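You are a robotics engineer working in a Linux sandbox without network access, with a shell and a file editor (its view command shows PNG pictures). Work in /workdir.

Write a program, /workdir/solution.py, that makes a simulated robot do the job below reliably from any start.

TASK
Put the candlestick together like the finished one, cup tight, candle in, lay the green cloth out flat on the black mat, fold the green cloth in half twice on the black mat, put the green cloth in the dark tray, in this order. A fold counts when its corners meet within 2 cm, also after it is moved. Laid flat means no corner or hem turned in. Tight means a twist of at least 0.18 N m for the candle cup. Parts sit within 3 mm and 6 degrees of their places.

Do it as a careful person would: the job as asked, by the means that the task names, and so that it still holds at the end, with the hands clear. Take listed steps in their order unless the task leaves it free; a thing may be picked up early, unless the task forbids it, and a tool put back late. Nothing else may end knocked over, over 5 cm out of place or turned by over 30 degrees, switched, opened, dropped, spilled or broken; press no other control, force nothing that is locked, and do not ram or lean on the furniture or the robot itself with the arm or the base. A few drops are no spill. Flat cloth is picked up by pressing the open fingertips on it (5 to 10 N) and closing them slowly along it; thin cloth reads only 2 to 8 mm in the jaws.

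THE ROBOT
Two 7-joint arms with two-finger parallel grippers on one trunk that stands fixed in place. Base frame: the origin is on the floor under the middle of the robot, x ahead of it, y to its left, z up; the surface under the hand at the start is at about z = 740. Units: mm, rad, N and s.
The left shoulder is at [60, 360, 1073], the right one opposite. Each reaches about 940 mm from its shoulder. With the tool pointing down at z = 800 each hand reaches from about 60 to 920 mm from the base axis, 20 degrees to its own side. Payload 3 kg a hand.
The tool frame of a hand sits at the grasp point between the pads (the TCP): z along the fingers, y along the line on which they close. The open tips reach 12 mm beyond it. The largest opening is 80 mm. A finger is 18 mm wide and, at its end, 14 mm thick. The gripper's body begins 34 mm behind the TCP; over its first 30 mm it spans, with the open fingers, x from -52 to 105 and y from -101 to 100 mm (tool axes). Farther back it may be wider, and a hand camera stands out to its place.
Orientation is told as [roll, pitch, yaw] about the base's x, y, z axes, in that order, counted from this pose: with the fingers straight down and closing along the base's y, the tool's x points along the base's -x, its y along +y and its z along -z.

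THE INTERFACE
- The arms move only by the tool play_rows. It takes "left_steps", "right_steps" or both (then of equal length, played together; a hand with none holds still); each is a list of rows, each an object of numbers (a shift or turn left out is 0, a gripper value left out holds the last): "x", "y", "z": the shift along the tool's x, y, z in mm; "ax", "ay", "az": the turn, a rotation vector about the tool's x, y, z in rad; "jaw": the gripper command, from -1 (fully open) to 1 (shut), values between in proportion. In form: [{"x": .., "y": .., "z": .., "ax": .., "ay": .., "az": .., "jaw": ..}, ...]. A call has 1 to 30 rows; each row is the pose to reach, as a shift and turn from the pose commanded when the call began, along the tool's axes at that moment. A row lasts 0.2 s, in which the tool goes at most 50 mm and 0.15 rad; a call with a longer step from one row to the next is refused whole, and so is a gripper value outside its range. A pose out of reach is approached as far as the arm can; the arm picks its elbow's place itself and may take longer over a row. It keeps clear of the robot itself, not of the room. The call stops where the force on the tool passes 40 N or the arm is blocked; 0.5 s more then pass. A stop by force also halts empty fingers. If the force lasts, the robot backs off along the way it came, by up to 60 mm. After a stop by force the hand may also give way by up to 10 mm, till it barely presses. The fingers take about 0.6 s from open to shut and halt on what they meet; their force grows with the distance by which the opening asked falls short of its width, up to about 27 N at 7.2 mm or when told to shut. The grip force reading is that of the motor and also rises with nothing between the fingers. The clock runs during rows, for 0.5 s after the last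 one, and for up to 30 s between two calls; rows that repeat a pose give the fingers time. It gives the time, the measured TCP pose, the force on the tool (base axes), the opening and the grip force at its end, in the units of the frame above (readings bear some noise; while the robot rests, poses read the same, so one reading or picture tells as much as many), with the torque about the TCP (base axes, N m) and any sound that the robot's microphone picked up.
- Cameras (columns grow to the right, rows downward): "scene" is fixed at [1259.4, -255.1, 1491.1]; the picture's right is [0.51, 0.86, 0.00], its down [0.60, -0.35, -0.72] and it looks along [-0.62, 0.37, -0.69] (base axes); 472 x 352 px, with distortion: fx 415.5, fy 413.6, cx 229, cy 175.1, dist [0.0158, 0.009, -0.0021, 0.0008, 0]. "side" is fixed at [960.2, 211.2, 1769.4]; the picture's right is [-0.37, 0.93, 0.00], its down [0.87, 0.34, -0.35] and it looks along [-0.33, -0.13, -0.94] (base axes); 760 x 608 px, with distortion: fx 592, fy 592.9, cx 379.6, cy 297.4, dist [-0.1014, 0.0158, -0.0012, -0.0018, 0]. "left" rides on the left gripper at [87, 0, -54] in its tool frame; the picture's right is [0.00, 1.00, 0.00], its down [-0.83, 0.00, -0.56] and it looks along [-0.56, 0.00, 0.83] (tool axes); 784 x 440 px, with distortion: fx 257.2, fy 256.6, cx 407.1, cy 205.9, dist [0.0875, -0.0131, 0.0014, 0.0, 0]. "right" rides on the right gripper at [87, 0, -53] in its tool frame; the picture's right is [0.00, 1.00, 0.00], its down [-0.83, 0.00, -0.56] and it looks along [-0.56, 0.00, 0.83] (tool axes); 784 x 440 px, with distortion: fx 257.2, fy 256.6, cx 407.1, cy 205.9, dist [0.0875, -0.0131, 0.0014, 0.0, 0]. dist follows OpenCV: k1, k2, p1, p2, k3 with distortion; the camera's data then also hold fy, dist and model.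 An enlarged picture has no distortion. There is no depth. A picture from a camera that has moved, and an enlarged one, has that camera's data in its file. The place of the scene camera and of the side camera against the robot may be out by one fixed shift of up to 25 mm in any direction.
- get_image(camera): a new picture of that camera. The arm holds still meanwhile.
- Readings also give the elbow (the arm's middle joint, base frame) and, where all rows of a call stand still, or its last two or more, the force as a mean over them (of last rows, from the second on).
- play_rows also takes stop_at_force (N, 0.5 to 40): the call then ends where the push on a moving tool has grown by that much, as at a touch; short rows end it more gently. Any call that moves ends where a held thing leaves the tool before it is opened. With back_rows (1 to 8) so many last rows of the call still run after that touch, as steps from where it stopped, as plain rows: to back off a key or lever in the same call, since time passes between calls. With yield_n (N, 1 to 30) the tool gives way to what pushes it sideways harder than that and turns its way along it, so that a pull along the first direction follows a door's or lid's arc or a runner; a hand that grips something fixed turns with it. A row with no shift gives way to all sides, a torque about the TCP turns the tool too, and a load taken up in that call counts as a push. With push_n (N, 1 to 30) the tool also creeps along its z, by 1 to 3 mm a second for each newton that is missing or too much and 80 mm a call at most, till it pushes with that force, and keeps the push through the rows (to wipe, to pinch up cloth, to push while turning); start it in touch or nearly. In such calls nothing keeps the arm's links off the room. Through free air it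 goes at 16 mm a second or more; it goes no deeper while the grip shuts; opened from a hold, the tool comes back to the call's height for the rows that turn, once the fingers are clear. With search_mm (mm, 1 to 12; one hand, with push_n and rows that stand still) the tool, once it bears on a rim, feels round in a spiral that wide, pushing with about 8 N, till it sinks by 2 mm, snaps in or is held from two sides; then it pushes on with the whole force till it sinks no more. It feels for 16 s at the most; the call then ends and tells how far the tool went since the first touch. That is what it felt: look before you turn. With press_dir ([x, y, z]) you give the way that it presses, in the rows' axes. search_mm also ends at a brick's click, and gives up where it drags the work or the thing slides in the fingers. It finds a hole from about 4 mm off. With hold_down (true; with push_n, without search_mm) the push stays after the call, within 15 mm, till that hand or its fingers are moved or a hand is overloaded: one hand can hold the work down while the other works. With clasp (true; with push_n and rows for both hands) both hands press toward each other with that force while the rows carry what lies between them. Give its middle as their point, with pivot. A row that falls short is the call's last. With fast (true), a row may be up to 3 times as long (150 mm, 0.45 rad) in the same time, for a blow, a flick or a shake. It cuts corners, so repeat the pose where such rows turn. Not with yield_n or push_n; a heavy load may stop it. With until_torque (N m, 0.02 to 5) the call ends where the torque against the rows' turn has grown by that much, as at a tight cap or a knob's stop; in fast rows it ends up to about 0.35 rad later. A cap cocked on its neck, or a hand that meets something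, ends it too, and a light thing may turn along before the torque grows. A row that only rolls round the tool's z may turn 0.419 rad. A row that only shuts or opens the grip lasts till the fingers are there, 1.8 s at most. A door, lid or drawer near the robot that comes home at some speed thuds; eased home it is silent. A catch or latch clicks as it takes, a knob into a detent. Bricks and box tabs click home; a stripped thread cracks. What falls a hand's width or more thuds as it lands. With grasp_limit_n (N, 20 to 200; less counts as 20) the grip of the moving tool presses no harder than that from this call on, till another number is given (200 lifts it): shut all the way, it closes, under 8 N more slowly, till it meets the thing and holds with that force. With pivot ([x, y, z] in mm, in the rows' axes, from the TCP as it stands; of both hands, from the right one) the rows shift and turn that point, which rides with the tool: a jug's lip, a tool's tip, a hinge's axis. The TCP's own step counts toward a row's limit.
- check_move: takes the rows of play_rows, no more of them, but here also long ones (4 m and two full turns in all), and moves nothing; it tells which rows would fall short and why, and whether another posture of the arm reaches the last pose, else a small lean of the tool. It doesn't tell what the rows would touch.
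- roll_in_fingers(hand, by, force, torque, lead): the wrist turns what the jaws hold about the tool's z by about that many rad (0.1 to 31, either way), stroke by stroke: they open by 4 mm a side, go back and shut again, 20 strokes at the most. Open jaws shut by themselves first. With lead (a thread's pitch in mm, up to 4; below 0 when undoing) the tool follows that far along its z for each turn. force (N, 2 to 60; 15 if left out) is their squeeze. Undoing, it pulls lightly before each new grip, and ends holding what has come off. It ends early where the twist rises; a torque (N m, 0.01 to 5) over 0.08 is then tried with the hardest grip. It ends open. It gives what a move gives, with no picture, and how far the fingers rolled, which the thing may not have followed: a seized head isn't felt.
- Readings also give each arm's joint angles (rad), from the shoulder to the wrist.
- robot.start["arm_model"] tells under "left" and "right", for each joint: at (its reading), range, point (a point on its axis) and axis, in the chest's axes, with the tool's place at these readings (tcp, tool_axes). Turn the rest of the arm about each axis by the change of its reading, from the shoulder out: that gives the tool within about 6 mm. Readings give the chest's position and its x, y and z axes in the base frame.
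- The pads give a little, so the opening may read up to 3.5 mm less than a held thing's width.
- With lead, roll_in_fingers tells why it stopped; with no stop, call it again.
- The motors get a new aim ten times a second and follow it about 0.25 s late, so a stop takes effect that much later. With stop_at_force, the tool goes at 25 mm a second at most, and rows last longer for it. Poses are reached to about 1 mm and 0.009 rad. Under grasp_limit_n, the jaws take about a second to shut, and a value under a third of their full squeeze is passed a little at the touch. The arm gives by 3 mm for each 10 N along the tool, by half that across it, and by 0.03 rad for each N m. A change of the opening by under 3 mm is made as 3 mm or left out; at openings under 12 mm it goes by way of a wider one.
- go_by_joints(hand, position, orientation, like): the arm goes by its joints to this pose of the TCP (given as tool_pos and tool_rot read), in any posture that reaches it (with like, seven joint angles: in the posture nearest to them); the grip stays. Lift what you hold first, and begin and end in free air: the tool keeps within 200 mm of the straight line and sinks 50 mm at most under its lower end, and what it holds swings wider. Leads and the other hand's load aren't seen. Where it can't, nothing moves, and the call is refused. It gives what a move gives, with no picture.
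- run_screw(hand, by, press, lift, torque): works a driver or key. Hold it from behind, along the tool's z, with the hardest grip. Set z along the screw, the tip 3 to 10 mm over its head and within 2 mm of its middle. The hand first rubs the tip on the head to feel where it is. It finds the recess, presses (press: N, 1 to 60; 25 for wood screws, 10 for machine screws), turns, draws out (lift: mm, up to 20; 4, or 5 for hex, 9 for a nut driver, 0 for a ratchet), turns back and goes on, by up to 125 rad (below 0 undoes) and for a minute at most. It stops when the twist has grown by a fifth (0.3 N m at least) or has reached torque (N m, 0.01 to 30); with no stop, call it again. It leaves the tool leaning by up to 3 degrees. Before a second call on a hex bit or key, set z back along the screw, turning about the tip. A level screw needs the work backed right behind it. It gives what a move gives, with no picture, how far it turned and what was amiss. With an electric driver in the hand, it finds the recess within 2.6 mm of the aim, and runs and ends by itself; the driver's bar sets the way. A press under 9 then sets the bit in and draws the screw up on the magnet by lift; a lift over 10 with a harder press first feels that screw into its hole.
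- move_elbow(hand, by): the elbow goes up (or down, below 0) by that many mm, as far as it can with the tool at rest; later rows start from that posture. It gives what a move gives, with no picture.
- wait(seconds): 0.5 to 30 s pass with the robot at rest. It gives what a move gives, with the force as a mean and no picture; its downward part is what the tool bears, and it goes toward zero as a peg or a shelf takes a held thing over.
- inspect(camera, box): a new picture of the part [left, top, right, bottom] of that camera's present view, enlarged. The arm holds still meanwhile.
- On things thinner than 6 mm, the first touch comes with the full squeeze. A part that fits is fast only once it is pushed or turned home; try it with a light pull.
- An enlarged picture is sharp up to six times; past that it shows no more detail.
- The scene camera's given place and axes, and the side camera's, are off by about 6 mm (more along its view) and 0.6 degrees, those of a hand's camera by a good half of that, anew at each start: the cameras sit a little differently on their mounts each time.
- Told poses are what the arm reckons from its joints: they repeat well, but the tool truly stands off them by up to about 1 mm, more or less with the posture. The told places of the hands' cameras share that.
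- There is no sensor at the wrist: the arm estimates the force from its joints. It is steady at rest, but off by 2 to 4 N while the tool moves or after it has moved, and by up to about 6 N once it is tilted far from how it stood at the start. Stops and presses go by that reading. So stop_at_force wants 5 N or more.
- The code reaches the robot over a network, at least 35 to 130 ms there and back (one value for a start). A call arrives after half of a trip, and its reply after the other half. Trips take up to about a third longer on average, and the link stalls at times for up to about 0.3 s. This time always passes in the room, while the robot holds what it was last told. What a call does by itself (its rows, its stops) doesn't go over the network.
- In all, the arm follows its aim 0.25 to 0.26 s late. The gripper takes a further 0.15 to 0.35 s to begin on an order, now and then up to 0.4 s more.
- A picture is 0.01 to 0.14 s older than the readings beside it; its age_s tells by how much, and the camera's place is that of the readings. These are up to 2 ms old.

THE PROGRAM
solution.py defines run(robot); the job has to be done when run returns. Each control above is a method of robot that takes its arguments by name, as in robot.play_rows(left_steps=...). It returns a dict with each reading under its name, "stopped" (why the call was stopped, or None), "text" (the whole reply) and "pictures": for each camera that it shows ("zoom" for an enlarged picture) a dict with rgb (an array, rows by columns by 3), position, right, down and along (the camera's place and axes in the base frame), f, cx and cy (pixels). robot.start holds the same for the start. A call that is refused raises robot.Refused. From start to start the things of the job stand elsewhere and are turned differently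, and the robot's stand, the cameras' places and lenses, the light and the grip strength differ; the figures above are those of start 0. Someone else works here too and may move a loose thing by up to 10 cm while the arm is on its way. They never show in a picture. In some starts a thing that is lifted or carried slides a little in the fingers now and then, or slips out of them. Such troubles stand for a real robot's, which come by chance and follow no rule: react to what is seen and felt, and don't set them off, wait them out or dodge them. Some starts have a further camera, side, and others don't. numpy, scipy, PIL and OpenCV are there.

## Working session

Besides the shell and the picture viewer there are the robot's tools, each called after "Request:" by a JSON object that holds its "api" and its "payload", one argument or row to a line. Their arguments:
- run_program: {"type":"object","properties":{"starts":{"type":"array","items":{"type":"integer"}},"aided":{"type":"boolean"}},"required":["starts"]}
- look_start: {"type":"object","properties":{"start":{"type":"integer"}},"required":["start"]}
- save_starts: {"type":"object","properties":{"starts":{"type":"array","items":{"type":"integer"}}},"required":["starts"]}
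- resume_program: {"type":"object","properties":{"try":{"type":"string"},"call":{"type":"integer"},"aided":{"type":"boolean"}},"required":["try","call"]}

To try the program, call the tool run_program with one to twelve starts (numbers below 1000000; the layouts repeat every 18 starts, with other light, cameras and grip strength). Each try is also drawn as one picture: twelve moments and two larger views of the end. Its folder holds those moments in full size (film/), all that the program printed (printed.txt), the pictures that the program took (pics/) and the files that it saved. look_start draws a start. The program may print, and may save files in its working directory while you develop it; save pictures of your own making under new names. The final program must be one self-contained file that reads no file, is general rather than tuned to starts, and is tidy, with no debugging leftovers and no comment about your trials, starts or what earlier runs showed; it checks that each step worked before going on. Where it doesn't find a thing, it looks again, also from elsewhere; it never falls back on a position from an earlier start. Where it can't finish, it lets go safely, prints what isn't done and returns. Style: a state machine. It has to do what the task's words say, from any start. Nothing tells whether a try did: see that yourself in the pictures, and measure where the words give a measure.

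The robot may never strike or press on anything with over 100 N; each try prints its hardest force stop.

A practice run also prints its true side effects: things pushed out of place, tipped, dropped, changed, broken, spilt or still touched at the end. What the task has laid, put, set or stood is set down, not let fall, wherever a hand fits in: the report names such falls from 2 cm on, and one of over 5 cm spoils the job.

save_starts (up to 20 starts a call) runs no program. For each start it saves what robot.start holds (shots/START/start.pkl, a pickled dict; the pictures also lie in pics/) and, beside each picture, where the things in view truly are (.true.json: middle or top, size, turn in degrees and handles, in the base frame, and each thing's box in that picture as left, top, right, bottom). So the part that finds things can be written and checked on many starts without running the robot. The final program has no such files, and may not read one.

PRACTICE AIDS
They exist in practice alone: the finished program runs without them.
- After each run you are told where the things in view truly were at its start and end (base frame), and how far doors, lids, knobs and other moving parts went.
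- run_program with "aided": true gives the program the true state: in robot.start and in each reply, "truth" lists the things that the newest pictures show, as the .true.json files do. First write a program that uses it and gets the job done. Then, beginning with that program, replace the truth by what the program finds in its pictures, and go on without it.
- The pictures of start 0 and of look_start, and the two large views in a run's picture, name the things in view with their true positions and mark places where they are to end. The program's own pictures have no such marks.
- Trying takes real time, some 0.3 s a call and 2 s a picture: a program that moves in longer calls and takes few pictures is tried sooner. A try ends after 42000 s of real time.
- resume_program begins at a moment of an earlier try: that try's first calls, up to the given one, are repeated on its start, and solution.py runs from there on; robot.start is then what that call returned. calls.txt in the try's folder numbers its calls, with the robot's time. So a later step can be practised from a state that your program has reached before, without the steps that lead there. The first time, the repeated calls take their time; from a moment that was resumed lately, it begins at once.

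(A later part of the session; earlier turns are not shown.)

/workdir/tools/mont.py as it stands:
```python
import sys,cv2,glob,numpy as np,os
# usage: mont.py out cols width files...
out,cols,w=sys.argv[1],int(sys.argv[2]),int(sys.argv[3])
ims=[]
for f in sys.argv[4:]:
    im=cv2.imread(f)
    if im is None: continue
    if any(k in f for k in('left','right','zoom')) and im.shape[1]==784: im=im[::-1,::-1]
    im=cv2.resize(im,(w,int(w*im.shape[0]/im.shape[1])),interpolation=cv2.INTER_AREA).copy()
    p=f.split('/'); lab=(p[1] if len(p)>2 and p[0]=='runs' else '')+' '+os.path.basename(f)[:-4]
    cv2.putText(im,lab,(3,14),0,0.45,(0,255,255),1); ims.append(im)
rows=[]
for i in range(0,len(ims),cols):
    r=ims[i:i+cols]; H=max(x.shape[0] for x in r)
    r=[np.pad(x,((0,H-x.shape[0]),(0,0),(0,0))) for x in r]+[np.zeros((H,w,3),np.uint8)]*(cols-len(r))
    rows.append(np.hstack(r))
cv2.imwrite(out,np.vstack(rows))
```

```bash
cd /workdir; ls; ls dev tools src; wc -l src/*.py; cat dev/r30.py
```

```text
dev
pics
runs
shots
solution.py
src
start0
tools
view
dev:
bench1.py
cloth1.py
cloth2.py
cloth3.py
cloth4.py
dbg.py
full.py
lib.py
pinch1.py
queue.json
r1.py
r2.py
r23.py
r24.py
r25.py
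r3.py
r30.py
r4.py
res.py
states.py
stick1.py
stick2.py

src:
00_head.py
10_geometry.py
20_arms.py
30_table.py
40_parts.py
50_bench.py
60_candlestick.py
70_cloth.py
90_job.py

tools:
build.py
cam.py
dry_cloth2.py
dry_cloth4.py
dry_cloth5.py
dry_grasps.py
dry_job.py
dry_res.py
dry_stick.py
f1.py
fake.py
fake2.py
fake3.py
grasps.py
head0.py
head1.py
hems.py
lg.py
meas.py
mont.py
off.py
peek.py
pick.py
pics.py
reach.py
sel.py
seq.py
snaps.py
states.py
sub.py
tops.py
truth.py
    42 src/00_head.py
   290 src/10_geometry.py
   189 src/20_arms.py
   291 src/30_table.py
   201 src/40_parts.py
   216 src/50_bench.py
   499 src/60_candlestick.py
   481 src/70_cloth.py
   213 src/90_job.py
  2422 total
def apex_fold(spy,b,w,s,inset=7.,lean=.75,opening=46.):
    a=b.arms; z=b.mat_z; c=np.array(s.corners()); middle=c.mean(0); away=unit(c[[1,2]].sum(0)-c[[0,3]].sum(0))
    edge=next(d for d in range(120) if not s.covers(middle+d*away)); apex=middle+(edge-inset)*away
    g=w.left_grip(apex,left_of(away),opening); w.pinch({'left':g},12.); y=g.pose.yaw
    def P(label,size=300.,dz=60): peek(spy,b,label,a.aim['left'].point-[30,0,dz],size)
    P('pinched',dz=10)
    w.carry({'left':[Pose(at(apex-5*away,z+70),y,.25*lean*away),Pose(at(apex-25*away,z+140),y,.7*lean*away)]},20.); P('half')
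    w.carry({'left':[Pose(at(apex-70*away,z+240),y,lean*away)]},20.); P('up',330,100)
    out=w.before_table; line=b.mat.centre[1]+20; end=b.mat.centre[0]+55
    pose=lambda x,h,l=lean:Pose((x,line,z+h),-math.pi/2,(0,-l))
    here=a.aim['left']; w.carry({'left':[here.swung(-k*.39).to(here.point+(pose(out,240).point-here.point)*k/4) for k in(1,2,3)]+[pose(out,240)]},30.); P('out',330,100)
    w.carry({'left':[pose(out,95),pose(out+110,75),pose(end-60,50)]},20.); P('in',330,20)
    w.carry({'left':[pose(end,36,min(lean,.6))]},20.); P('end',330,10)
    w.release(['left'],hover=15.,widest=32.)
def apex_stow(spy,b,w,s,lean=0.):
    a=b.arms; z=b.mat_z; tray=b.tray; c=np.array(s.corners()); k=int(np.argmax(c[:,0])); apex=c[k]; inward=unit(c[k-2]-apex)
    def P(label,size=300.,dz=60): peek(spy,b,label,a.aim['left'].point-[30,0,dz],size)
    g=w.left_grip(apex+20*inward,inward,50.); w.pinch({'left':g},20.); P('stow pinch',dz=10); y=g.pose.yaw
    d=unit([1.,1.]); yaw=y+wrap(angle_of(-d)-angle_of(inward)); pose=lambda along,h:w.reaching('left',at(tray.centre+along*d,z+h),yaw)
    w.carry({'left':[w.reaching('left',at(apex+20*inward,z+70),y),w.reaching('left',at(apex+110*inward,z+230),y)]},25.); P('stow up',330,100)
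    w.carry({'left':[pose(-230,230),pose(-200,190)]},25.)
    w.carry({'left':[pose(-110,130),pose(0,75),pose(85,40)]},20.); P('stow in',330,10)
    w.release(['left'],z=b.table_z+TRAY_FLOOR,hover=18.,widest=24.)
def run(robot):
    v=next_variant(); spec,spy,b,w=restore(robot); a=b.arms; b.park('right')
    s=Shape.seen_in(a.look('left'),746.,b.mat.centre); report(spy,'strip')
    try:
        apex_fold(spy,b,w,s,*v)
        s=w.look('left',b.mat.centre+[-50,20],300.); report(spy,f'packet m{s.misfit((152,152)):.0f}')
        apex_stow(spy,b,w,s); s=w.look('left',b.tray.centre,280.); report(spy,f'tray m{s.misfit((152,152)):.0f}')
    except Exception: print(_tb.format_exc()[-400:])
```

Request:
{"api": "resume_program", "payload": {
  "try": "029_start41",
  "call": 85,
  "aided": true
}}

```text
start 41: the program ran to its end; ended at 208 s after 30 calls; force stops 0; side effects: none; picture: runs/030_start41/film.png
truly, at the start (base frame, mm): candlestick foot middle [792.0, -161.0, 810.0], turned -88.0 degrees; brass ball middle [597.0, -129.0, 753.0], turned -91.0 degrees; brass stem middle [744.0, -265.0, 765.0], turned -63.0 degrees; brass collar middle [886.0, -165.0, 748.0], turned -97.0 degrees; drip pan middle [641.0, -238.0, 748.0], turned -123.0 degrees; red candle middle [935.0, -218.0, 790.0], turned -104.0 degrees; candle cup middle [819.0, -266.0, 758.0], turned -153.0 degrees; green cloth middle [759.0, 109.0, 764.0], its own corners [[753.0, 122.0, 743.0], [726.0, 14.0, 744.0], [723.0, 123.0, 762.0], [767.0, 234.0, 743.0]], 20% lying open; black mat top [760.0, 90.0, 742.0], turned -90.0 degrees; dark tray top [755.0, 400.0, 745.0], turned -90.0 degrees; mallet rest middle [700.0, -382.0, 768.0], turned -90.0 degrees; gong post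 middle [850.0, -382.0, 857.0], turned -90.0 degrees; mallet rest middle [700.0, -438.0, 768.0], turned -90.0 degrees; red crest middle [772.0, -410.0, 771.0], turned -90.0 degrees; gong post middle [850.0, -438.0, 857.0], turned -90.0 degrees; drilled parts block middle [775.0, -410.0, 751.0], turned -90.0 degrees
truly, at the end (base frame, mm): candlestick foot middle [611.0, -345.0, 810.0], turned -88.0 degrees; brass ball middle [597.0, -129.0, 753.0], turned -91.0 degrees; brass stem middle [744.0, -265.0, 765.0], turned -63.0 degrees; brass collar middle [886.0, -165.0, 748.0], turned -97.0 degrees; drip pan middle [641.0, -238.0, 748.0], turned -123.0 degrees; red candle middle [935.0, -218.0, 790.0], turned -104.0 degrees; candle cup middle [819.0, -266.0, 758.0], turned -153.0 degrees; green cloth middle [741.0, 121.0, 747.0], its own corners [[641.0, 121.0, 750.0], [648.0, 138.0, 746.0], [646.0, 144.0, 743.0], [641.0, 115.0, 743.0]], 27% lying open; black mat top [760.0, 90.0, 742.0], turned -90.0 degrees; dark tray top [755.0, 400.0, 745.0], turned -90.0 degrees; mallet rest middle [700.0, -382.0, 768.0], turned -90.0 degrees; mallet rest middle [700.0, -438.0, 768.0], turned -90.0 degrees; red crest middle [772.0, -410.0, 771.0], turned -90.0 degrees; gong post middle [850.0, -382.0, 857.0], turned -90.0 degrees; gong post middle [850.0, -438.0, 857.0], turned -90.0 degrees; drilled parts block middle [775.0, -410.0, 751.0], turned -90.0 degrees
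V [7, 0.75, 46]
strip D2 300 D3 300 [[616,-61,1],[618,-58,3],[614,239,2],[617,236,1]]
pinched w3.9,31.5 D2 295 D3 295 [[634,-57,1],[636,-54,3],[628,238,2],[630,235,1]]
half w3.9,31.5 D2 179 D3 179 [[702,2,1],[700,5,3],[677,179,3],[679,175,1]]
up w3.9,31.5 D2 46 D3 46 [[693,90,36],[680,83,42],[670,128,40],[701,96,36]]
out w3.9,31.5 D2 34 D3 34 [[511,99,36],[503,112,43],[528,123,38],[515,92,37]]
in w3.9,31.5 D2 29 D3 29 [[584,115,7],[591,131,4],[589,138,1],[584,109,1]]
end w3.9,31.5 D2 29 D3 29 [[641,121,7],[647,138,4],[646,144,1],[641,115,1]]
packet m22 D2 29 D3 29 [[641,121,8],[648,138,4],[646,144,1],[641,115,1]]
ray.centre,280.); report(spy,f'tray m{s.misfit((152,152)):.0f}')
    ~~~~~~~~~^^^^^^^^^^^
  File "solution.py", line 2584, in apex_stow
    g=w.left_grip(apex+20*inward,inward,50.); w.pinch({'left':g},20.); P('stow pinch',dz=10); y=g.pose.yaw
  File "solution.py", line 2147, in left_grip
    raise Setback("the folded cloth cannot be pinched")
<run_path>.Setback: the folded cloth cannot be pinched
```

```bash
cd /workdir; ls runs/030_start41/; python tools/mont.py view/a.png 3 480 runs/030_start41/snap_*.png
```

```text
calls.txt
film
film.png
log.txt
pics
printed.txt
snap_01.png
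snap_02.png
snap_03.png
snap_04.png
snap_05.png
snap_06.png
solution.py
top_01.png
```

View /workdir/view/a.png

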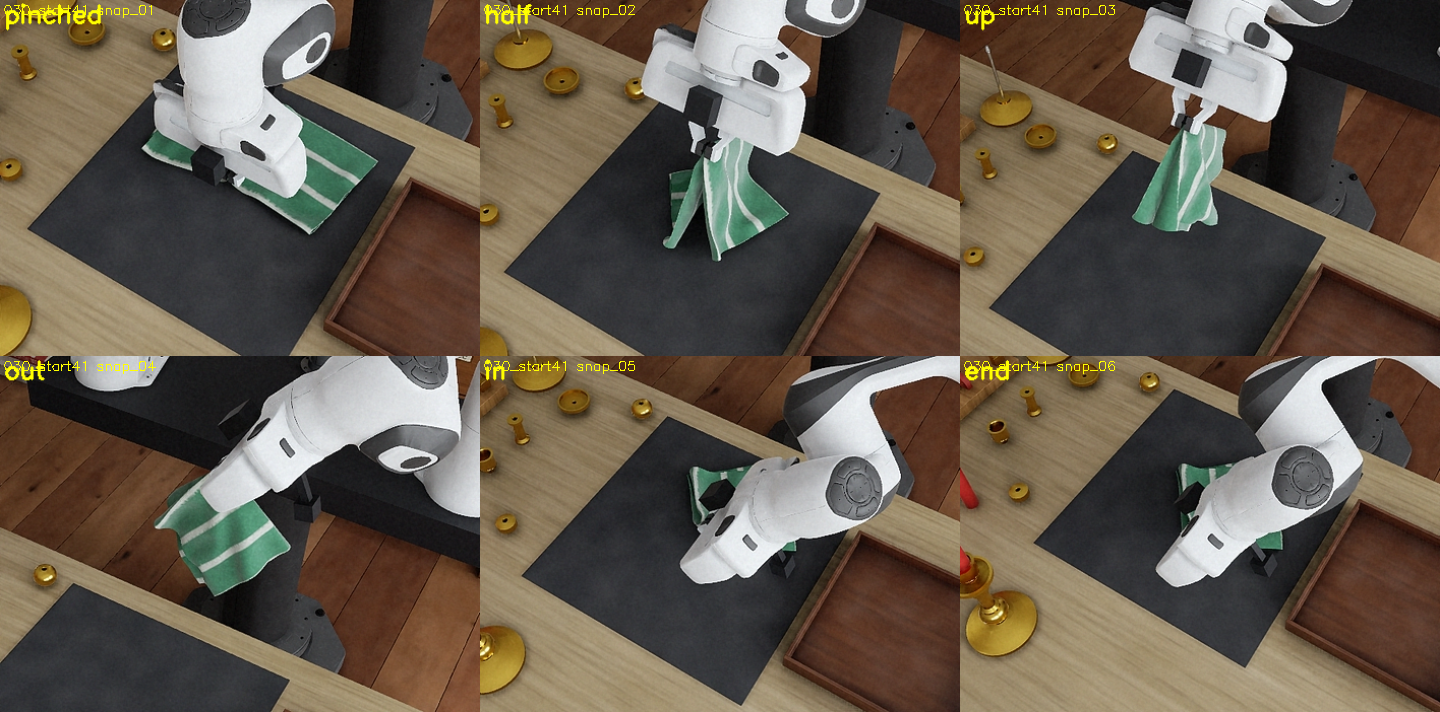

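```bash
cd /workdir; cat src/70_cloth.py
```

```text
# ---------------------------------------------------------------------------------------------------------------
# The cloth
# ---------------------------------------------------------------------------------------------------------------

@dataclass
class Grip:
    """Where a hand pinches: one fingertip on the cloth, the other just outside its edge."""
    pose: Pose
    inward: np.ndarray
    opening: float
    cost: float
    inset: float = 0.0  # along the hem, from the tip that it stands for


class ClothWork:
    """Spreads, folds and puts away the cloth, judging each step by a picture from above."""

    OPENING = 44.0
    OUTSIDE = 5.0  # from the outer fingertip to the cloth's edge
    INSET = 14.0  # from the middle of the fingers to the edge beside them
    CORNER_INSET = 38.0  # the same at the cloth's own corners, which keep a curl if they are pinched
    PRESS = 7.0
    TUCK = 48.0  # a pinch at an edge takes up this much of the cloth
    FOLD_OPENING = 46.0
    FOLD_INSET = 26.0  # nearer to the hem, the pinch may catch a slanting wrinkle
    STOW_OPENING = 54.0
    NIP_OPENING = 54.0
    NIP_HEIGHT = 4.0
    RIDGE_PLACES = (49.0, 22.0, -10.0, -45.0)  # from the strip's middle toward its fold
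    ASTRIDE = {"left": (64.0, 0.1), "right": (-54.0, -0.5)}  # each hand's place, counted likewise, and its lean
    LAYING = ((-220.0, 138.0), (-168.0, 126.0), (-118.0, 104.0), (-70.0, 62.0), (-28.0, 25.0), (0.0, 18.0))

    def __init__(self, bench):
        self.bench, self.arms = bench, bench.arms
        self.let_go = []  # (place, corner likeness) of what the hands held last
        self.missed = []  # grips that closed on nothing
        self.areas = []
        self.turn_over = False  # whether the cloth has to be turned over before it is laid out again

    def seen_from(self, hand, middle, size=None):
        """The cloth in a picture from above a place, enlarged to a square of the given size; None if it does not show."""
        bench, z = self.bench, self.bench.mat_z + 4.0
        bench.park(*(other for other in HANDS if other != hand))
        bench.cruise(hand, bench.overhead(hand, middle - [15.0, 0.0], 400.0 if size else 470.0), width=80.0)
        view = self.arms.zoom(hand, at(middle, z) + size / 2 * SQUARE) if size else self.arms.look(hand)
        return Shape.seen_in(view, z, middle)

    def look(self, hand, middle, size):
        """The cloth from above: enlarged if it lies where it is expected, else wherever wider views show it."""
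        shape = self.seen_from(hand, middle, size)
        if shape and shape.whole:
            return shape
        for hand, middle in ((hand, (middle + shape.centre) / 2 - [10.0, 0.0] if shape else middle),
                             ("left", self.bench.tray.centre), ("right", self.bench.mat.centre - [100.0, 200.0])):
            if shape := self.seen_from(hand, middle):
                return shape
        raise Setback("the green cloth is not to be seen")

    # Pinching ----------------------------------------------------------------------------------------------------

    def grips_at(self, hand, middle, inward, opening):
        """The ways in which a hand can close along a direction at a place."""
        bench, grips = self.bench, []
        tips = middle + np.outer([-1, 1], inward) * (opening / 2 + 7.0)
        if not bench.grid.lookup(bench.top, tips, False).all():
            return grips
        ground = max(bench.spot(tip)[2] for tip in tips)
        for yaw in wrap(angle_of(inward) - math.pi / 2) + math.pi * np.arange(-2, 3):
            outward = way(yaw) * math.copysign(1.0, way(yaw) @ way(heading(hand, middle)))
            for tilt in np.arange(0.0, 0.55, 0.05):
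                pose = Pose(at(middle, ground + TIP), yaw, tilt * outward)
                if yaw_allowed(hand, pose) and reach_left(hand, pose) > 5.0:
                    pose = bench.resting(pose, opening, ground)
                    if all(bench.room_for(hand, pose, width) >= 5.0 for width in (opening, opening / 2, 0.0)):
                        again = sum(norm(old.pose.point - pose.point) < 35.0 and old.inward @ inward > 0.9
                                    for old in self.missed)
                        grips.append(Grip(pose, inward, opening, tilt + 0.5 * again))
                    break
        return grips

    def grips_on(self, hand, shape, tip):
        """Pinches at a tip.  They close along the threads, for a fold across them can leave a kink."""
        near = tip.point + self.INSET * math.sqrt(2) * tip.inward
        opening = self.OPENING + min(16.0, 8.0 * sum(norm(old.pose.point[:2] - near) < 50.0 for old in self.missed))
        inset = self.CORNER_INSET if tip.likeness > 0.45 else self.INSET
        grips = []
        for angle in shape.weave(near) + math.pi / 2 * np.arange(4):
            inward = way(angle)
            if inward @ tip.inward > 0.4:
                start = near + (inset - self.INSET) * left_of(inward) * math.copysign(1.0, left_of(inward) @ tip.inward)
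                edge = next((d for d in range(1, 36) if not shape.covers(start - d * inward)), 36)
                middle = start + (opening / 2 - edge - self.OUTSIDE) * inward
                if shape.covers(middle + (opening / 2 + 5.0) * inward):
                    grips += [dataclasses.replace(grip, inset=inset) for grip in self.grips_at(hand, middle, inward, opening)]
        return grips

    def approach(self, grips):
        """The way to the grips: one hand after the other at cruising height, then down together."""
        above = {hand: self.bench.aloft(hand, grip.pose.point, grip.pose.yaw) for hand, grip in grips.items()}
        down = {hand: [grip.pose.moved(UP * 80.0), grip.pose.moved(UP * 14.0)] for hand, grip in grips.items()}
        return above, down

    def can_reach(self, grips, then=()):
        above, down = self.approach(grips)
        arms, bench = self.arms, self.bench
        if len(grips) == 2:
            turned = bench.parking("left", above["left"].yaw)
            paths = {"left": [arms.aim["left"], turned, above["left"]], "right": [above["right"]] * 3}
        elif "left" in grips:
            paths = {"left": [arms.aim["left"], above["left"]], "right": [bench.parking("right")] * 2}
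            down["right"] = [bench.parking("right")] * 2
        else:
            paths = {"right": [above["right"]]}
        return arms.can_follow({hand: path + down[hand] + [poses[hand] for poses in then]
                                for hand, path in paths.items()})

    def pinch(self, grips, lift=25.0):
        arms, bench = self.arms, self.bench
        above, down = self.approach(grips)
        if "right" not in grips:
            bench.park("right")
        for hand in sorted(grips, reverse=True):
            bench.cruise(hand, above[hand], width=grips[hand].opening)
        if arms.follow(down) or arms.fell_short:
            raise Setback("the way down to the cloth was blocked")
        self.close_on(grips, lift)

    def close_on(self, grips, lift):
        """Press the open fingertips on the cloth, close them slowly along it and lift a little."""
        arms = self.arms
        arms.follow({hand: [grip.pose.moved(UP * 5.0)] for hand, grip in grips.items()}, step=10.0)
        shares = np.array([1.0, 1.0, 1.0, 1.0, 0.75, 0.5, 0.0])
        arms.play({hand: [arms.aim[hand]] * len(shares) for hand in grips},
                  {hand: shares * grip.opening for hand, grip in grips.items()}, push_n=self.PRESS, grasp_limit_n=200.0)
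        arms.jaws(0.0, *grips)
        arms.follow({hand: [arms.aim[hand].moved(UP * lift)] for hand in grips}, step=13.0)
        empty = [grip for hand, grip in grips.items() if not self.holds(hand)]
        if empty:
            self.missed += empty
            self.release(grips)
            raise Setback("the fingers closed on nothing")
        self.missed = []

    def holds(self, hand):
        return 0.4 < self.arms.width(hand) < 25.0

    def release(self, hands, z=None, hover=4.0, widest=56.0, stroke=None):
        """Set down what the hands hold, open them as far as there is room, maybe stroke away, and lift them off."""
        arms, bench = self.arms, self.bench
        z = bench.mat_z if z is None else z
        ends = {hand: bench.resting(arms.aim[hand], widest, z, hover) for hand in hands}
        opening = next((width for width in np.arange(widest, 16.0, -8.0)
                        if all(bench.room_for(hand, pose, width) >= 5.0 for hand, pose in ends.items())), 16.0)
        arms.follow({hand: [pose] for hand, pose in ends.items()}, step=12.0)
        arms.jaws(opening, *hands)
        for hand in hands if stroke is not None else ():
            end = self.reaching(hand, ends[hand].point + stroke, ends[hand].yaw)
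            ends[hand] = end.at_height(max(end.point[2], bench.resting(end, opening, z, hover).point[2]))
        arms.follow({hand: [end.moved(UP * up) for up in (0.0, 15.0, 55.0)] for hand, end in ends.items()}, step=15.0)
        bench.rise(*hands)

    def carry(self, paths, step=30.0):
        stopped = self.arms.follow(paths, step=step)
        if not all(self.holds(hand) for hand in paths):
            raise Setback("the cloth slipped out of the fingers")
        if stopped:
            stopped = self.arms.follow({hand: path[-1:] for hand, path in paths.items()}, step=step)
        if stopped or not all(self.holds(hand) for hand in paths):
            raise Setback("the hands were stopped while they carried the cloth")

    def reaching(self, hand, point, yaw):
        """The pose nearest to upright at a point, or as near to the point as the arm gets with the hand off the mat."""
        point = np.array(point, float)
        while (pose := within_reach(hand, point, yaw, most=0.95)) is None:
            point[0] -= 4.0
        return pose.at_height(max(point[2], self.bench.resting(pose, 0.0, self.bench.mat_z + 3.0).point[2]))

    # Spreading ---------------------------------------------------------------------------------------------------

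    def trail(self, hand):
        """Let the cloth hang from one hand, then draw it across the mat so that its lowest corner trails."""
        bench, here = self.bench, self.arms.aim[hand]
        ends = {"left": [(-175, -150), (65, 105)], "right": [(-165, 175), (25, -125)]}[hand]
        start, end = bench.mat.centre + np.array(ends, float)
        low, high = np.array(YAW_RANGE[hand]) + sorted((heading(hand, start), heading(hand, end)), reverse=True)
        yaw = float(np.clip(here.yaw, low, high))
        way_points = [at(here.point, bench.mat_z + 220.0), at(start, bench.mat_z + 400.0)]
        self.carry({hand: [self.reaching(hand, point, yaw) for point in way_points]}, 44.0)
        way_points = [at(start + 0.25 * (end - start), bench.mat_z + 340.0), at(end, bench.mat_z + 40.0)]
        self.carry({hand: [self.reaching(hand, point, yaw) for point in way_points]})
        self.release([hand], hover=10.0)
        return end

    def shake_out(self, shape, tips):
        """With one hand: from a true corner if one shows, else from the tip that hung lowest, else from the middle."""
        self.areas, self.turn_over = [], False
        origin = self.let_go[0][0] if self.let_go else shape.centre
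        reach = max((norm(tip.point - origin) for tip in tips), default=0.0)
        choices = [(grip.cost - 1.5 * max(tip.likeness - 0.4, 0) - norm(tip.point - origin) / reach
                    + (0.3 if hand == "right" else 0.0) + 0.02 * abs(grip.pose.yaw - self.arms.aim[hand].yaw),
                    hand, grip, tip) for tip in tips for hand in HANDS for grip in self.grips_on(hand, shape, tip)]
        free = self.bench.grid.lookup(self.bench.top & (self.bench.padded[2][1] < 0), shape.grid.xy, False)
        depth = ndimage.distance_transform_edt(shape.mask & free)
        middle = shape.grid.xy[np.unravel_index(np.argmax(depth), depth.shape)]
        choices += [(0.2 + grip.cost, hand, grip, Tip(middle, way(0.0), np.eye(2), 0.0)) for hand in HANDS for turn in (0, 1)
                    for grip in self.grips_at(hand, middle, way(shape.weave(middle) + turn * math.pi / 2), 64.0)]
        for _, hand, grip, tip in sorted(choices, key=lambda choice: choice[0])[:10]:
            if self.can_reach({hand: grip}):
                self.pinch({hand: grip})
                self.let_go = [(self.trail(hand), tip.likeness)]
                return
        raise Setback("no part of the cloth can be pinched")

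    def line(self, x, height, span, yaws):
        """Both hands side by side over the mat."""
        middle = self.bench.mat.centre[1] - 12.0 + max(0.0, span - 290.0) / 4
        poses = {hand: self.reaching(hand, (x, middle + side * span / 2, self.bench.mat_z + height), yaws[hand])
                 for hand, side in zip(HANDS, (1, -1))}
        x = min(pose.point[0] for pose in poses.values())
        return {hand: self.reaching(hand, (x, *pose.point[1:]), pose.yaw) for hand, pose in poses.items()}

    def carry_both(self, lines, step=30.0):
        self.carry({hand: [poses[hand] for poses in lines] for hand in HANDS}, step)

    def hanging(self, grips):
        """The yaws and the span with which both hands first hold up the cloth."""
        across = (grips["left"].pose.point - grips["right"].pose.point)[:2]
        turn = wrap(math.pi / 2 - angle_of(across))
        return {hand: grip.pose.yaw + turn for hand, grip in grips.items()}, norm(across) - 8.0

    def pair_up(self, shape, pairs):
        """Grips for both hands on the best pair of tips that they can take together; the pairs come with a cost."""
        options = functools.cache(lambda hand, k: self.grips_on(hand, shape, tips[k]))
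        tips = [tip for _, left, right in pairs for tip in (left, right)]
        number = {id(tip): k for k, tip in enumerate(tips)}
        choices = []
        for cost, left, right in sorted(pairs, key=lambda pair: pair[0])[:14]:
            across = unit(left.point - right.point)
            for both in itertools.product(options("left", number[id(left)]), options("right", number[id(right)])):
                askew = sum(0.01 * grip.inset * abs(grip.inward @ across) - 0.05 * side * grip.pose.axes[:2, 0] @ across
                            for grip, side in zip(both, (1, -1)))
                choices.append((cost + askew + both[0].cost + both[1].cost, dict(zip(HANDS, both)), (left, right)))
        asked = 0
        for _, grips, chosen in sorted(choices, key=lambda choice: choice[0]):
            yaws, span = self.hanging(grips)
            lines = [self.line(self.bench.mat.centre[0] + x, 330.0, span, yaws) for x in (-150.0, 60.0)]
            opening = max(grip.opening for grip in grips.values())
            if (all(yaw_allowed(hand, pose) for poses in lines for hand, pose in poses.items())
                    and gap_between_hands({hand: grip.pose for hand, grip in grips.items()}, opening) > 18.0
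                    and gap_between_hands(lines[0], 0.0) > 18.0):
                if self.can_reach(grips, lines[:1]):
                    return grips, chosen
                asked += 1
                if asked > 10:
                    break
        return None, None

    def stretch(self, x, due, yaws):
        """Move the hands apart till the cloth between them is taut.  Tells the span that leaves it just slack."""
        arms = self.arms

        def span():
            return arms.pose("left").point[1] - arms.pose("right").point[1]

        before = span()
        for _ in range(2):
            stopped = arms.follow({hand: [pose] for hand, pose in self.line(x, 330.0, due + 78.0, yaws).items()},
                                  step=5.0, stop_at_force=5.0)
            if not all(self.holds(hand) for hand in HANDS):
                raise Setback("the cloth slipped out of the fingers")
            if not stopped or span() > min(before + 8.0, due - 10.0):
                break
        return span() - 6.0 * bool(stopped)

    @property
    def before_table(self):
        return self.bench.mat.corners()[:, 0].min() - 80.0

    def spread(self, grips, tips):
        """Hold the cloth up with both hands, stretch it and lay it down.

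        Two corners of one hem are laid down toward the robot, which leaves the cloth flat.  Anything else is drawn
        in over the table's edge, which strokes out the corners that hang free and leaves them within reach."""
        arms, bench = self.arms, self.bench
        middle, out = bench.mat.centre[0], self.before_table
        self.pinch(grips)
        yaws, span = self.hanging(grips)
        lifted = {hand: self.reaching(hand, at(grip.pose.point, bench.mat_z + 170.0), grip.pose.yaw)
                  for hand, grip in grips.items()}
        self.carry_both([lifted, self.line(middle - 100.0, 330.0, span, yaws)], 40.0)
        due = CLOTH_SIDE - sum(grip.inset for grip in grips.values())
        span = self.stretch(middle - 100.0, due, yaws)
        hem = min(tip.likeness for tip in tips) > 0.45 and abs(span - due) < 20.0
        self.turn_over = hem and not self.turn_over
        near = bench.mat.corners()[[0, 3], 0].max() + 14.0
        if self.turn_over:
            end = near + self.TUCK
            self.carry_both([self.line(end + 295.0, 290.0, span, yaws)], 30.0)
            stops = ((265, 245), (205, 205), (50, 62), (0, 24))
            self.carry_both([self.line(end + x, height, span, yaws) for x, height in stops], 35.0)
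            self.release(HANDS, widest=40.0, hover=5.0, stroke=(-45.0, 0.0, 2.0))
        else:
            end = near + CLOTH_SIDE - self.TUCK + 22.0
            self.carry_both([self.line(out, 330.0, span, yaws)], 30.0)
            stops = ((out, 120), (out + 90, 80), (end - 40, 40), (end, 26))
            self.carry_both([self.line(x, height, span, yaws) for x, height in stops], 35.0)
            self.release(HANDS, widest=32.0, hover=6.0, stroke=(45.0, 0.0, 2.0))
        self.let_go = [(arms.aim[hand].point[:2], tip.likeness) for hand, tip in zip(HANDS, tips)]

    def pairs(self, shape, tips):
        """Pairs of places to hold the cloth up by, with their costs: the best are the two ends of one hem."""
        def worth(tip):
            return max([tip.likeness] + [0.75 * was for place, was in self.let_go if norm(place - tip.point) < 70.0])

        def along_side(tip, other):
            return float((tip.sides @ unit(other.point - tip.point)).max() > 0.95) * min(1.0, worth(tip) + 0.3)

        couples = [(-worth(one) - worth(other), one, other) for one, other in itertools.combinations(tips, 2)]
        couples += [(-1.2 * tip.likeness, tip, end) for tip in tips if tip.likeness > 0.6 for end in shape.hem_ends(tip)]
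        pairs = []
        for cost, one, other in couples:
            length = norm(one.point - other.point)
            cost += max(0.0, CLOTH_SIDE - length) / 250.0 + 0.8 * (length > CLOTH_SIDE + 35.0)
            cost -= 0.25 * (along_side(one, other) + along_side(other, one))
            for left, right in ((one, other), (other, one)):
                across = unit(left.point - right.point)
                if length > 150.0 and across[1] > -0.25:
                    pairs.append((cost + 0.15 * (1 - across[1]), left, right))
        return pairs

    def open_further(self, shape):
        """One step toward a flat cloth.  A folded side hem would stay folded between two hands."""
        tips = shape.tips()
        share = shape.area / CLOTH_SIDE ** 2
        self.areas.append(share)
        stalled = len(self.areas) > 3 and max(self.areas[-3:]) < min(0.92, max(self.areas[:-3]) + 0.03)
        frame = Rectangle.around(shape.outline)
        side_folded = 0.7 < share < 0.92 and frame.size[1] < CLOTH_SIDE - 20.0 and shape.area > 0.92 * frame.size.prod()
        if share > 0.27 and not stalled and not side_folded:
            grips, chosen = self.pair_up(shape, self.pairs(shape, tips))
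            if grips:
                return self.spread(grips, chosen)
        self.shake_out(shape, tips)

    def smooth(self, shape, corners, layers):
        """Stroke these corners outward with shut fingers and press them down, for they keep a curl otherwise."""
        arms, bench = self.arms, self.bench
        points = shape.meeting_points()[0][corners]
        for hand, side in (("right", -1), ("left", 1)):
            mine = points[side * (points[:, 1] - bench.mat.centre[1] + 70.0) > 0]
            for number, corner in enumerate(mine):
                inward, ground = unit(shape.centre - corner), bench.spot(corner)[2]
                end = self.reaching(hand, at(corner + 14.0 * inward, ground + TIP), heading(hand, corner) - side * 3.0)
                end = bench.resting(end.moved(at(-TIP * end.lean, 0.0)), 0.0, ground, 3.0 + 2.0 * layers)
                start = end.moved(at(45.0 * inward, 0.0))
                if number == 0:
                    bench.park(*(other for other in HANDS if other != hand))
                    bench.cruise(hand, bench.aloft(hand, start.point, start.yaw), width=0.0)
                if min(bench.room_for(hand, pose, 0.0) for pose in (start, end)) >= 4.0:
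                    if (arms.move(hand, start.moved(UP * 45.0)) or arms.move(hand, start, end, step=12.0)
                            or arms.play({hand: [arms.aim[hand]] * 4}, push_n=self.PRESS)):
                        raise Setback("the way to a corner of the cloth was blocked")
                    arms.move(hand, end.moved(UP * 45.0), step=25.0)

    def put_down(self):
        """After a setback: whatever a hand still holds is laid on the mat."""
        holding = [hand for hand in HANDS if self.holds(hand)]
        high = [hand for hand in holding if self.arms.aim[hand].point[2] > self.bench.mat_z + 70.0]
        if len(holding) == 1 and high:
            self.bench.park(*(hand for hand in HANDS if hand not in holding))
            self.let_go = [(self.trail(holding[0]), 0.0)]
        elif holding:
            self.release(holding, hover=15.0)

    # Folding -----------------------------------------------------------------------------------------------------

    def draw_in(self, yaws, places, end):
        """Lift the cloth so that it hangs free, and draw it straight in over the table's edge.

        A curve would drag the lower layer aside."""
        z, aim, out = self.bench.mat_z, self.arms.aim, self.before_table
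        self.carry({hand: [self.reaching(hand, at(aim[hand].point, z + 185.0), aim[hand].yaw)] for hand in HANDS}, 25.0)
        for leg, step in ((((out, 185),), 30.0), (((out, 75), (out + 90, 55), (end, 30)), 20.0)):
            self.carry({hand: [self.reaching(hand, (x, places[hand], z + height), yaws[hand]) for x, height in leg]
                        for hand in HANDS}, step)

    def fold_first(self, shape):
        """Both hands take the middles of the side hems."""
        near_right, far_right, far_left, near_left = shape.corners()
        middles = {"left": (near_left + far_left) / 2, "right": (near_right + far_right) / 2}
        across = unit(middles["left"] - middles["right"])
        options = []
        for hand, side in zip(HANDS, (1, -1)):
            edge = next(d for d in range(-25, 100) if shape.covers(middles[hand] - side * d * across))
            middle = middles[hand] - side * (edge + self.FOLD_INSET) * across
            options.append(sorted(self.grips_at(hand, middle, left_of(across), self.FOLD_OPENING),
                                  key=lambda grip: abs(grip.pose.yaw + side * math.pi / 2)))
        for both in itertools.product(*options):
            grips = dict(zip(HANDS, both))
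            if self.can_reach(grips):
                self.pinch(grips)
                yaws, span = self.hanging(grips)
                x, y = self.bench.mat.centre - [22.0, 5.0]
                self.draw_in(yaws, {"left": y + span / 2 + 4.0, "right": y - span / 2 - 4.0}, x)
                return self.release(HANDS, hover=15.0, widest=32.0)
        raise Setback("the side hems cannot be pinched")

    def left_grip(self, middle, inward, opening):
        grips = self.grips_at("left", middle, inward, opening)
        for grip in sorted(grips, key=lambda grip: grip.cost + abs(grip.pose.yaw)):
            if self.can_reach({"left": grip}):
                return grip
        raise Setback("the folded cloth cannot be pinched")

    def across_strip(self, middle, away, place, lean, height):
        """A pose on the line that halves the strip, with the hand's camera on the side that it leans to."""
        pose = Pose(at(middle + place * away, 0.0), angle_of(away) - math.pi * (lean >= 0.0), -lean * away)
        return self.bench.resting(pose, 0.0, self.bench.mat_z, height)

    def astride(self, middle, away, height):
        """Both hands on that line, the left one beyond the right one; they lean apart to have room."""
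        return {hand: self.across_strip(middle, away, *self.ASTRIDE[hand], height) for hand in HANDS}

    def nip(self, hand, pose):
        """Take a ridge that stands already, without rubbing on the upper layer."""
        arms = self.arms
        if arms.move(hand, pose.moved(UP * 10.0), step=25.0) or arms.fell_short or arms.move(hand, pose, step=6.0):
            raise Setback("the way down to the cloth was blocked")
        shares = np.array([1.0, 0.75, 0.5, 0.25, 0.0])
        arms.play({hand: [pose] * len(shares)}, {hand: shares * self.NIP_OPENING})
        arms.jaws(0.0, hand)
        if not self.holds(hand):
            raise Setback("the fingers closed on nothing")

    def raise_ridge(self, middle, away):
        """On the strip's open side a pinch would raise the upper layer alone.  So the left hand raises a ridge where
        the layers are joined and works it across."""
        first, *others = self.RIDGE_PLACES
        grip = Grip(self.across_strip(middle, away, first, 0.0, 0.0), left_of(away), self.FOLD_OPENING, 0.0)
        self.pinch({"left": grip}, 10.0)
        for place in others:
            self.arms.jaws(self.NIP_OPENING, "left")
            self.nip("left", self.across_strip(middle, away, place, 0.0, self.NIP_HEIGHT))
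            self.carry({"left": [self.arms.aim["left"].moved(UP * 6.0)]}, 6.0)
        self.arms.jaws(self.NIP_OPENING, "left")

    def fold_second(self, shape):
        """Both hands hold the strip up by its middle and lay it down with the fold toward the tray."""
        arms, bench = self.arms, self.bench
        corners = np.array(shape.corners())
        middle, away = corners.mean(0), unit(corners[[1, 2]].sum(0) - corners[[0, 3]].sum(0))
        self.raise_ridge(middle, away)
        ends = self.astride(middle, away, self.NIP_HEIGHT)
        self.nip("left", ends["left"])
        beside = ends["right"].moved([0.0, -170.0, 0.0])
        bench.cruise("right", beside.at_height(bench.table_z + bench.CRUISE), width=self.NIP_OPENING)
        arms.move("right", beside.moved(UP * 110.0), ends["right"].moved(UP * 60.0))
        self.nip("right", ends["right"])
        end = bench.mat.centre + [-94.0, 90.0]
        while reach_left("right", self.astride(end, way(0.0), 15.0)["right"]) < 12.0:
            end[1] -= 5.0
        lines = [self.astride(end + [0.0, along], way(0.0), height) for along, height in self.LAYING]
        self.carry_both([self.astride(middle, away, 165.0)], 25.0)
        self.carry_both([{hand: pose.moved(UP * 20.0) for hand, pose in lines[0].items()}], 25.0)
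        self.carry_both(lines, 20.0)
        self.release(HANDS, hover=15.0, widest=32.0)

    def stow(self, shape):
        """The left hand takes the packet by its last fold and draws it over the rim into the tray."""
        bench, tray = self.bench, self.bench.tray
        _, _, far, near = shape.corners()
        inward = left_of(unit(near - far))
        grip = self.left_grip((far + near) / 2 + (self.STOW_OPENING / 2 - self.OUTSIDE) * inward, inward, self.STOW_OPENING)
        self.pinch({"left": grip})
        yaw = grip.pose.yaw + wrap(angle_of(-tray.axes[1]) - angle_of(inward))
        rim = -tray.size[1] / 2
        end = rim + 30.0 + CLOTH_SIDE / 2 - self.TUCK
        for stops in (((rim - 25.0, 62.0), (rim + 45.0, 62.0)), ((end - 20.0, 45.0), (end, 34.0))):
            self.carry({"left": [self.reaching("left", at(tray.place([0.0, along]), bench.mat_z + height), yaw)
                                 for along, height in stops]}, 15.0)
        self.release(["left"], z=bench.table_z + TRAY_FLOOR, hover=16.0, widest=24.0, stroke=at(20.0 * tray.axes[1], 10.0))
```

```bash
cd /workdir; ls runs/030_start41/pics | tail; python tools/mont.py view/a.png 2 700 $(ls runs/030_start41/pics/*zoom*.png | tail -1) runs/030_start41/top_01.png
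```

```text
129_zoom.json
129_zoom.png
132_zoom.json
132_zoom.png
134_zoom.json
134_zoom.png
136_zoom.json
136_zoom.png
143_zoom.json
143_zoom.png
```

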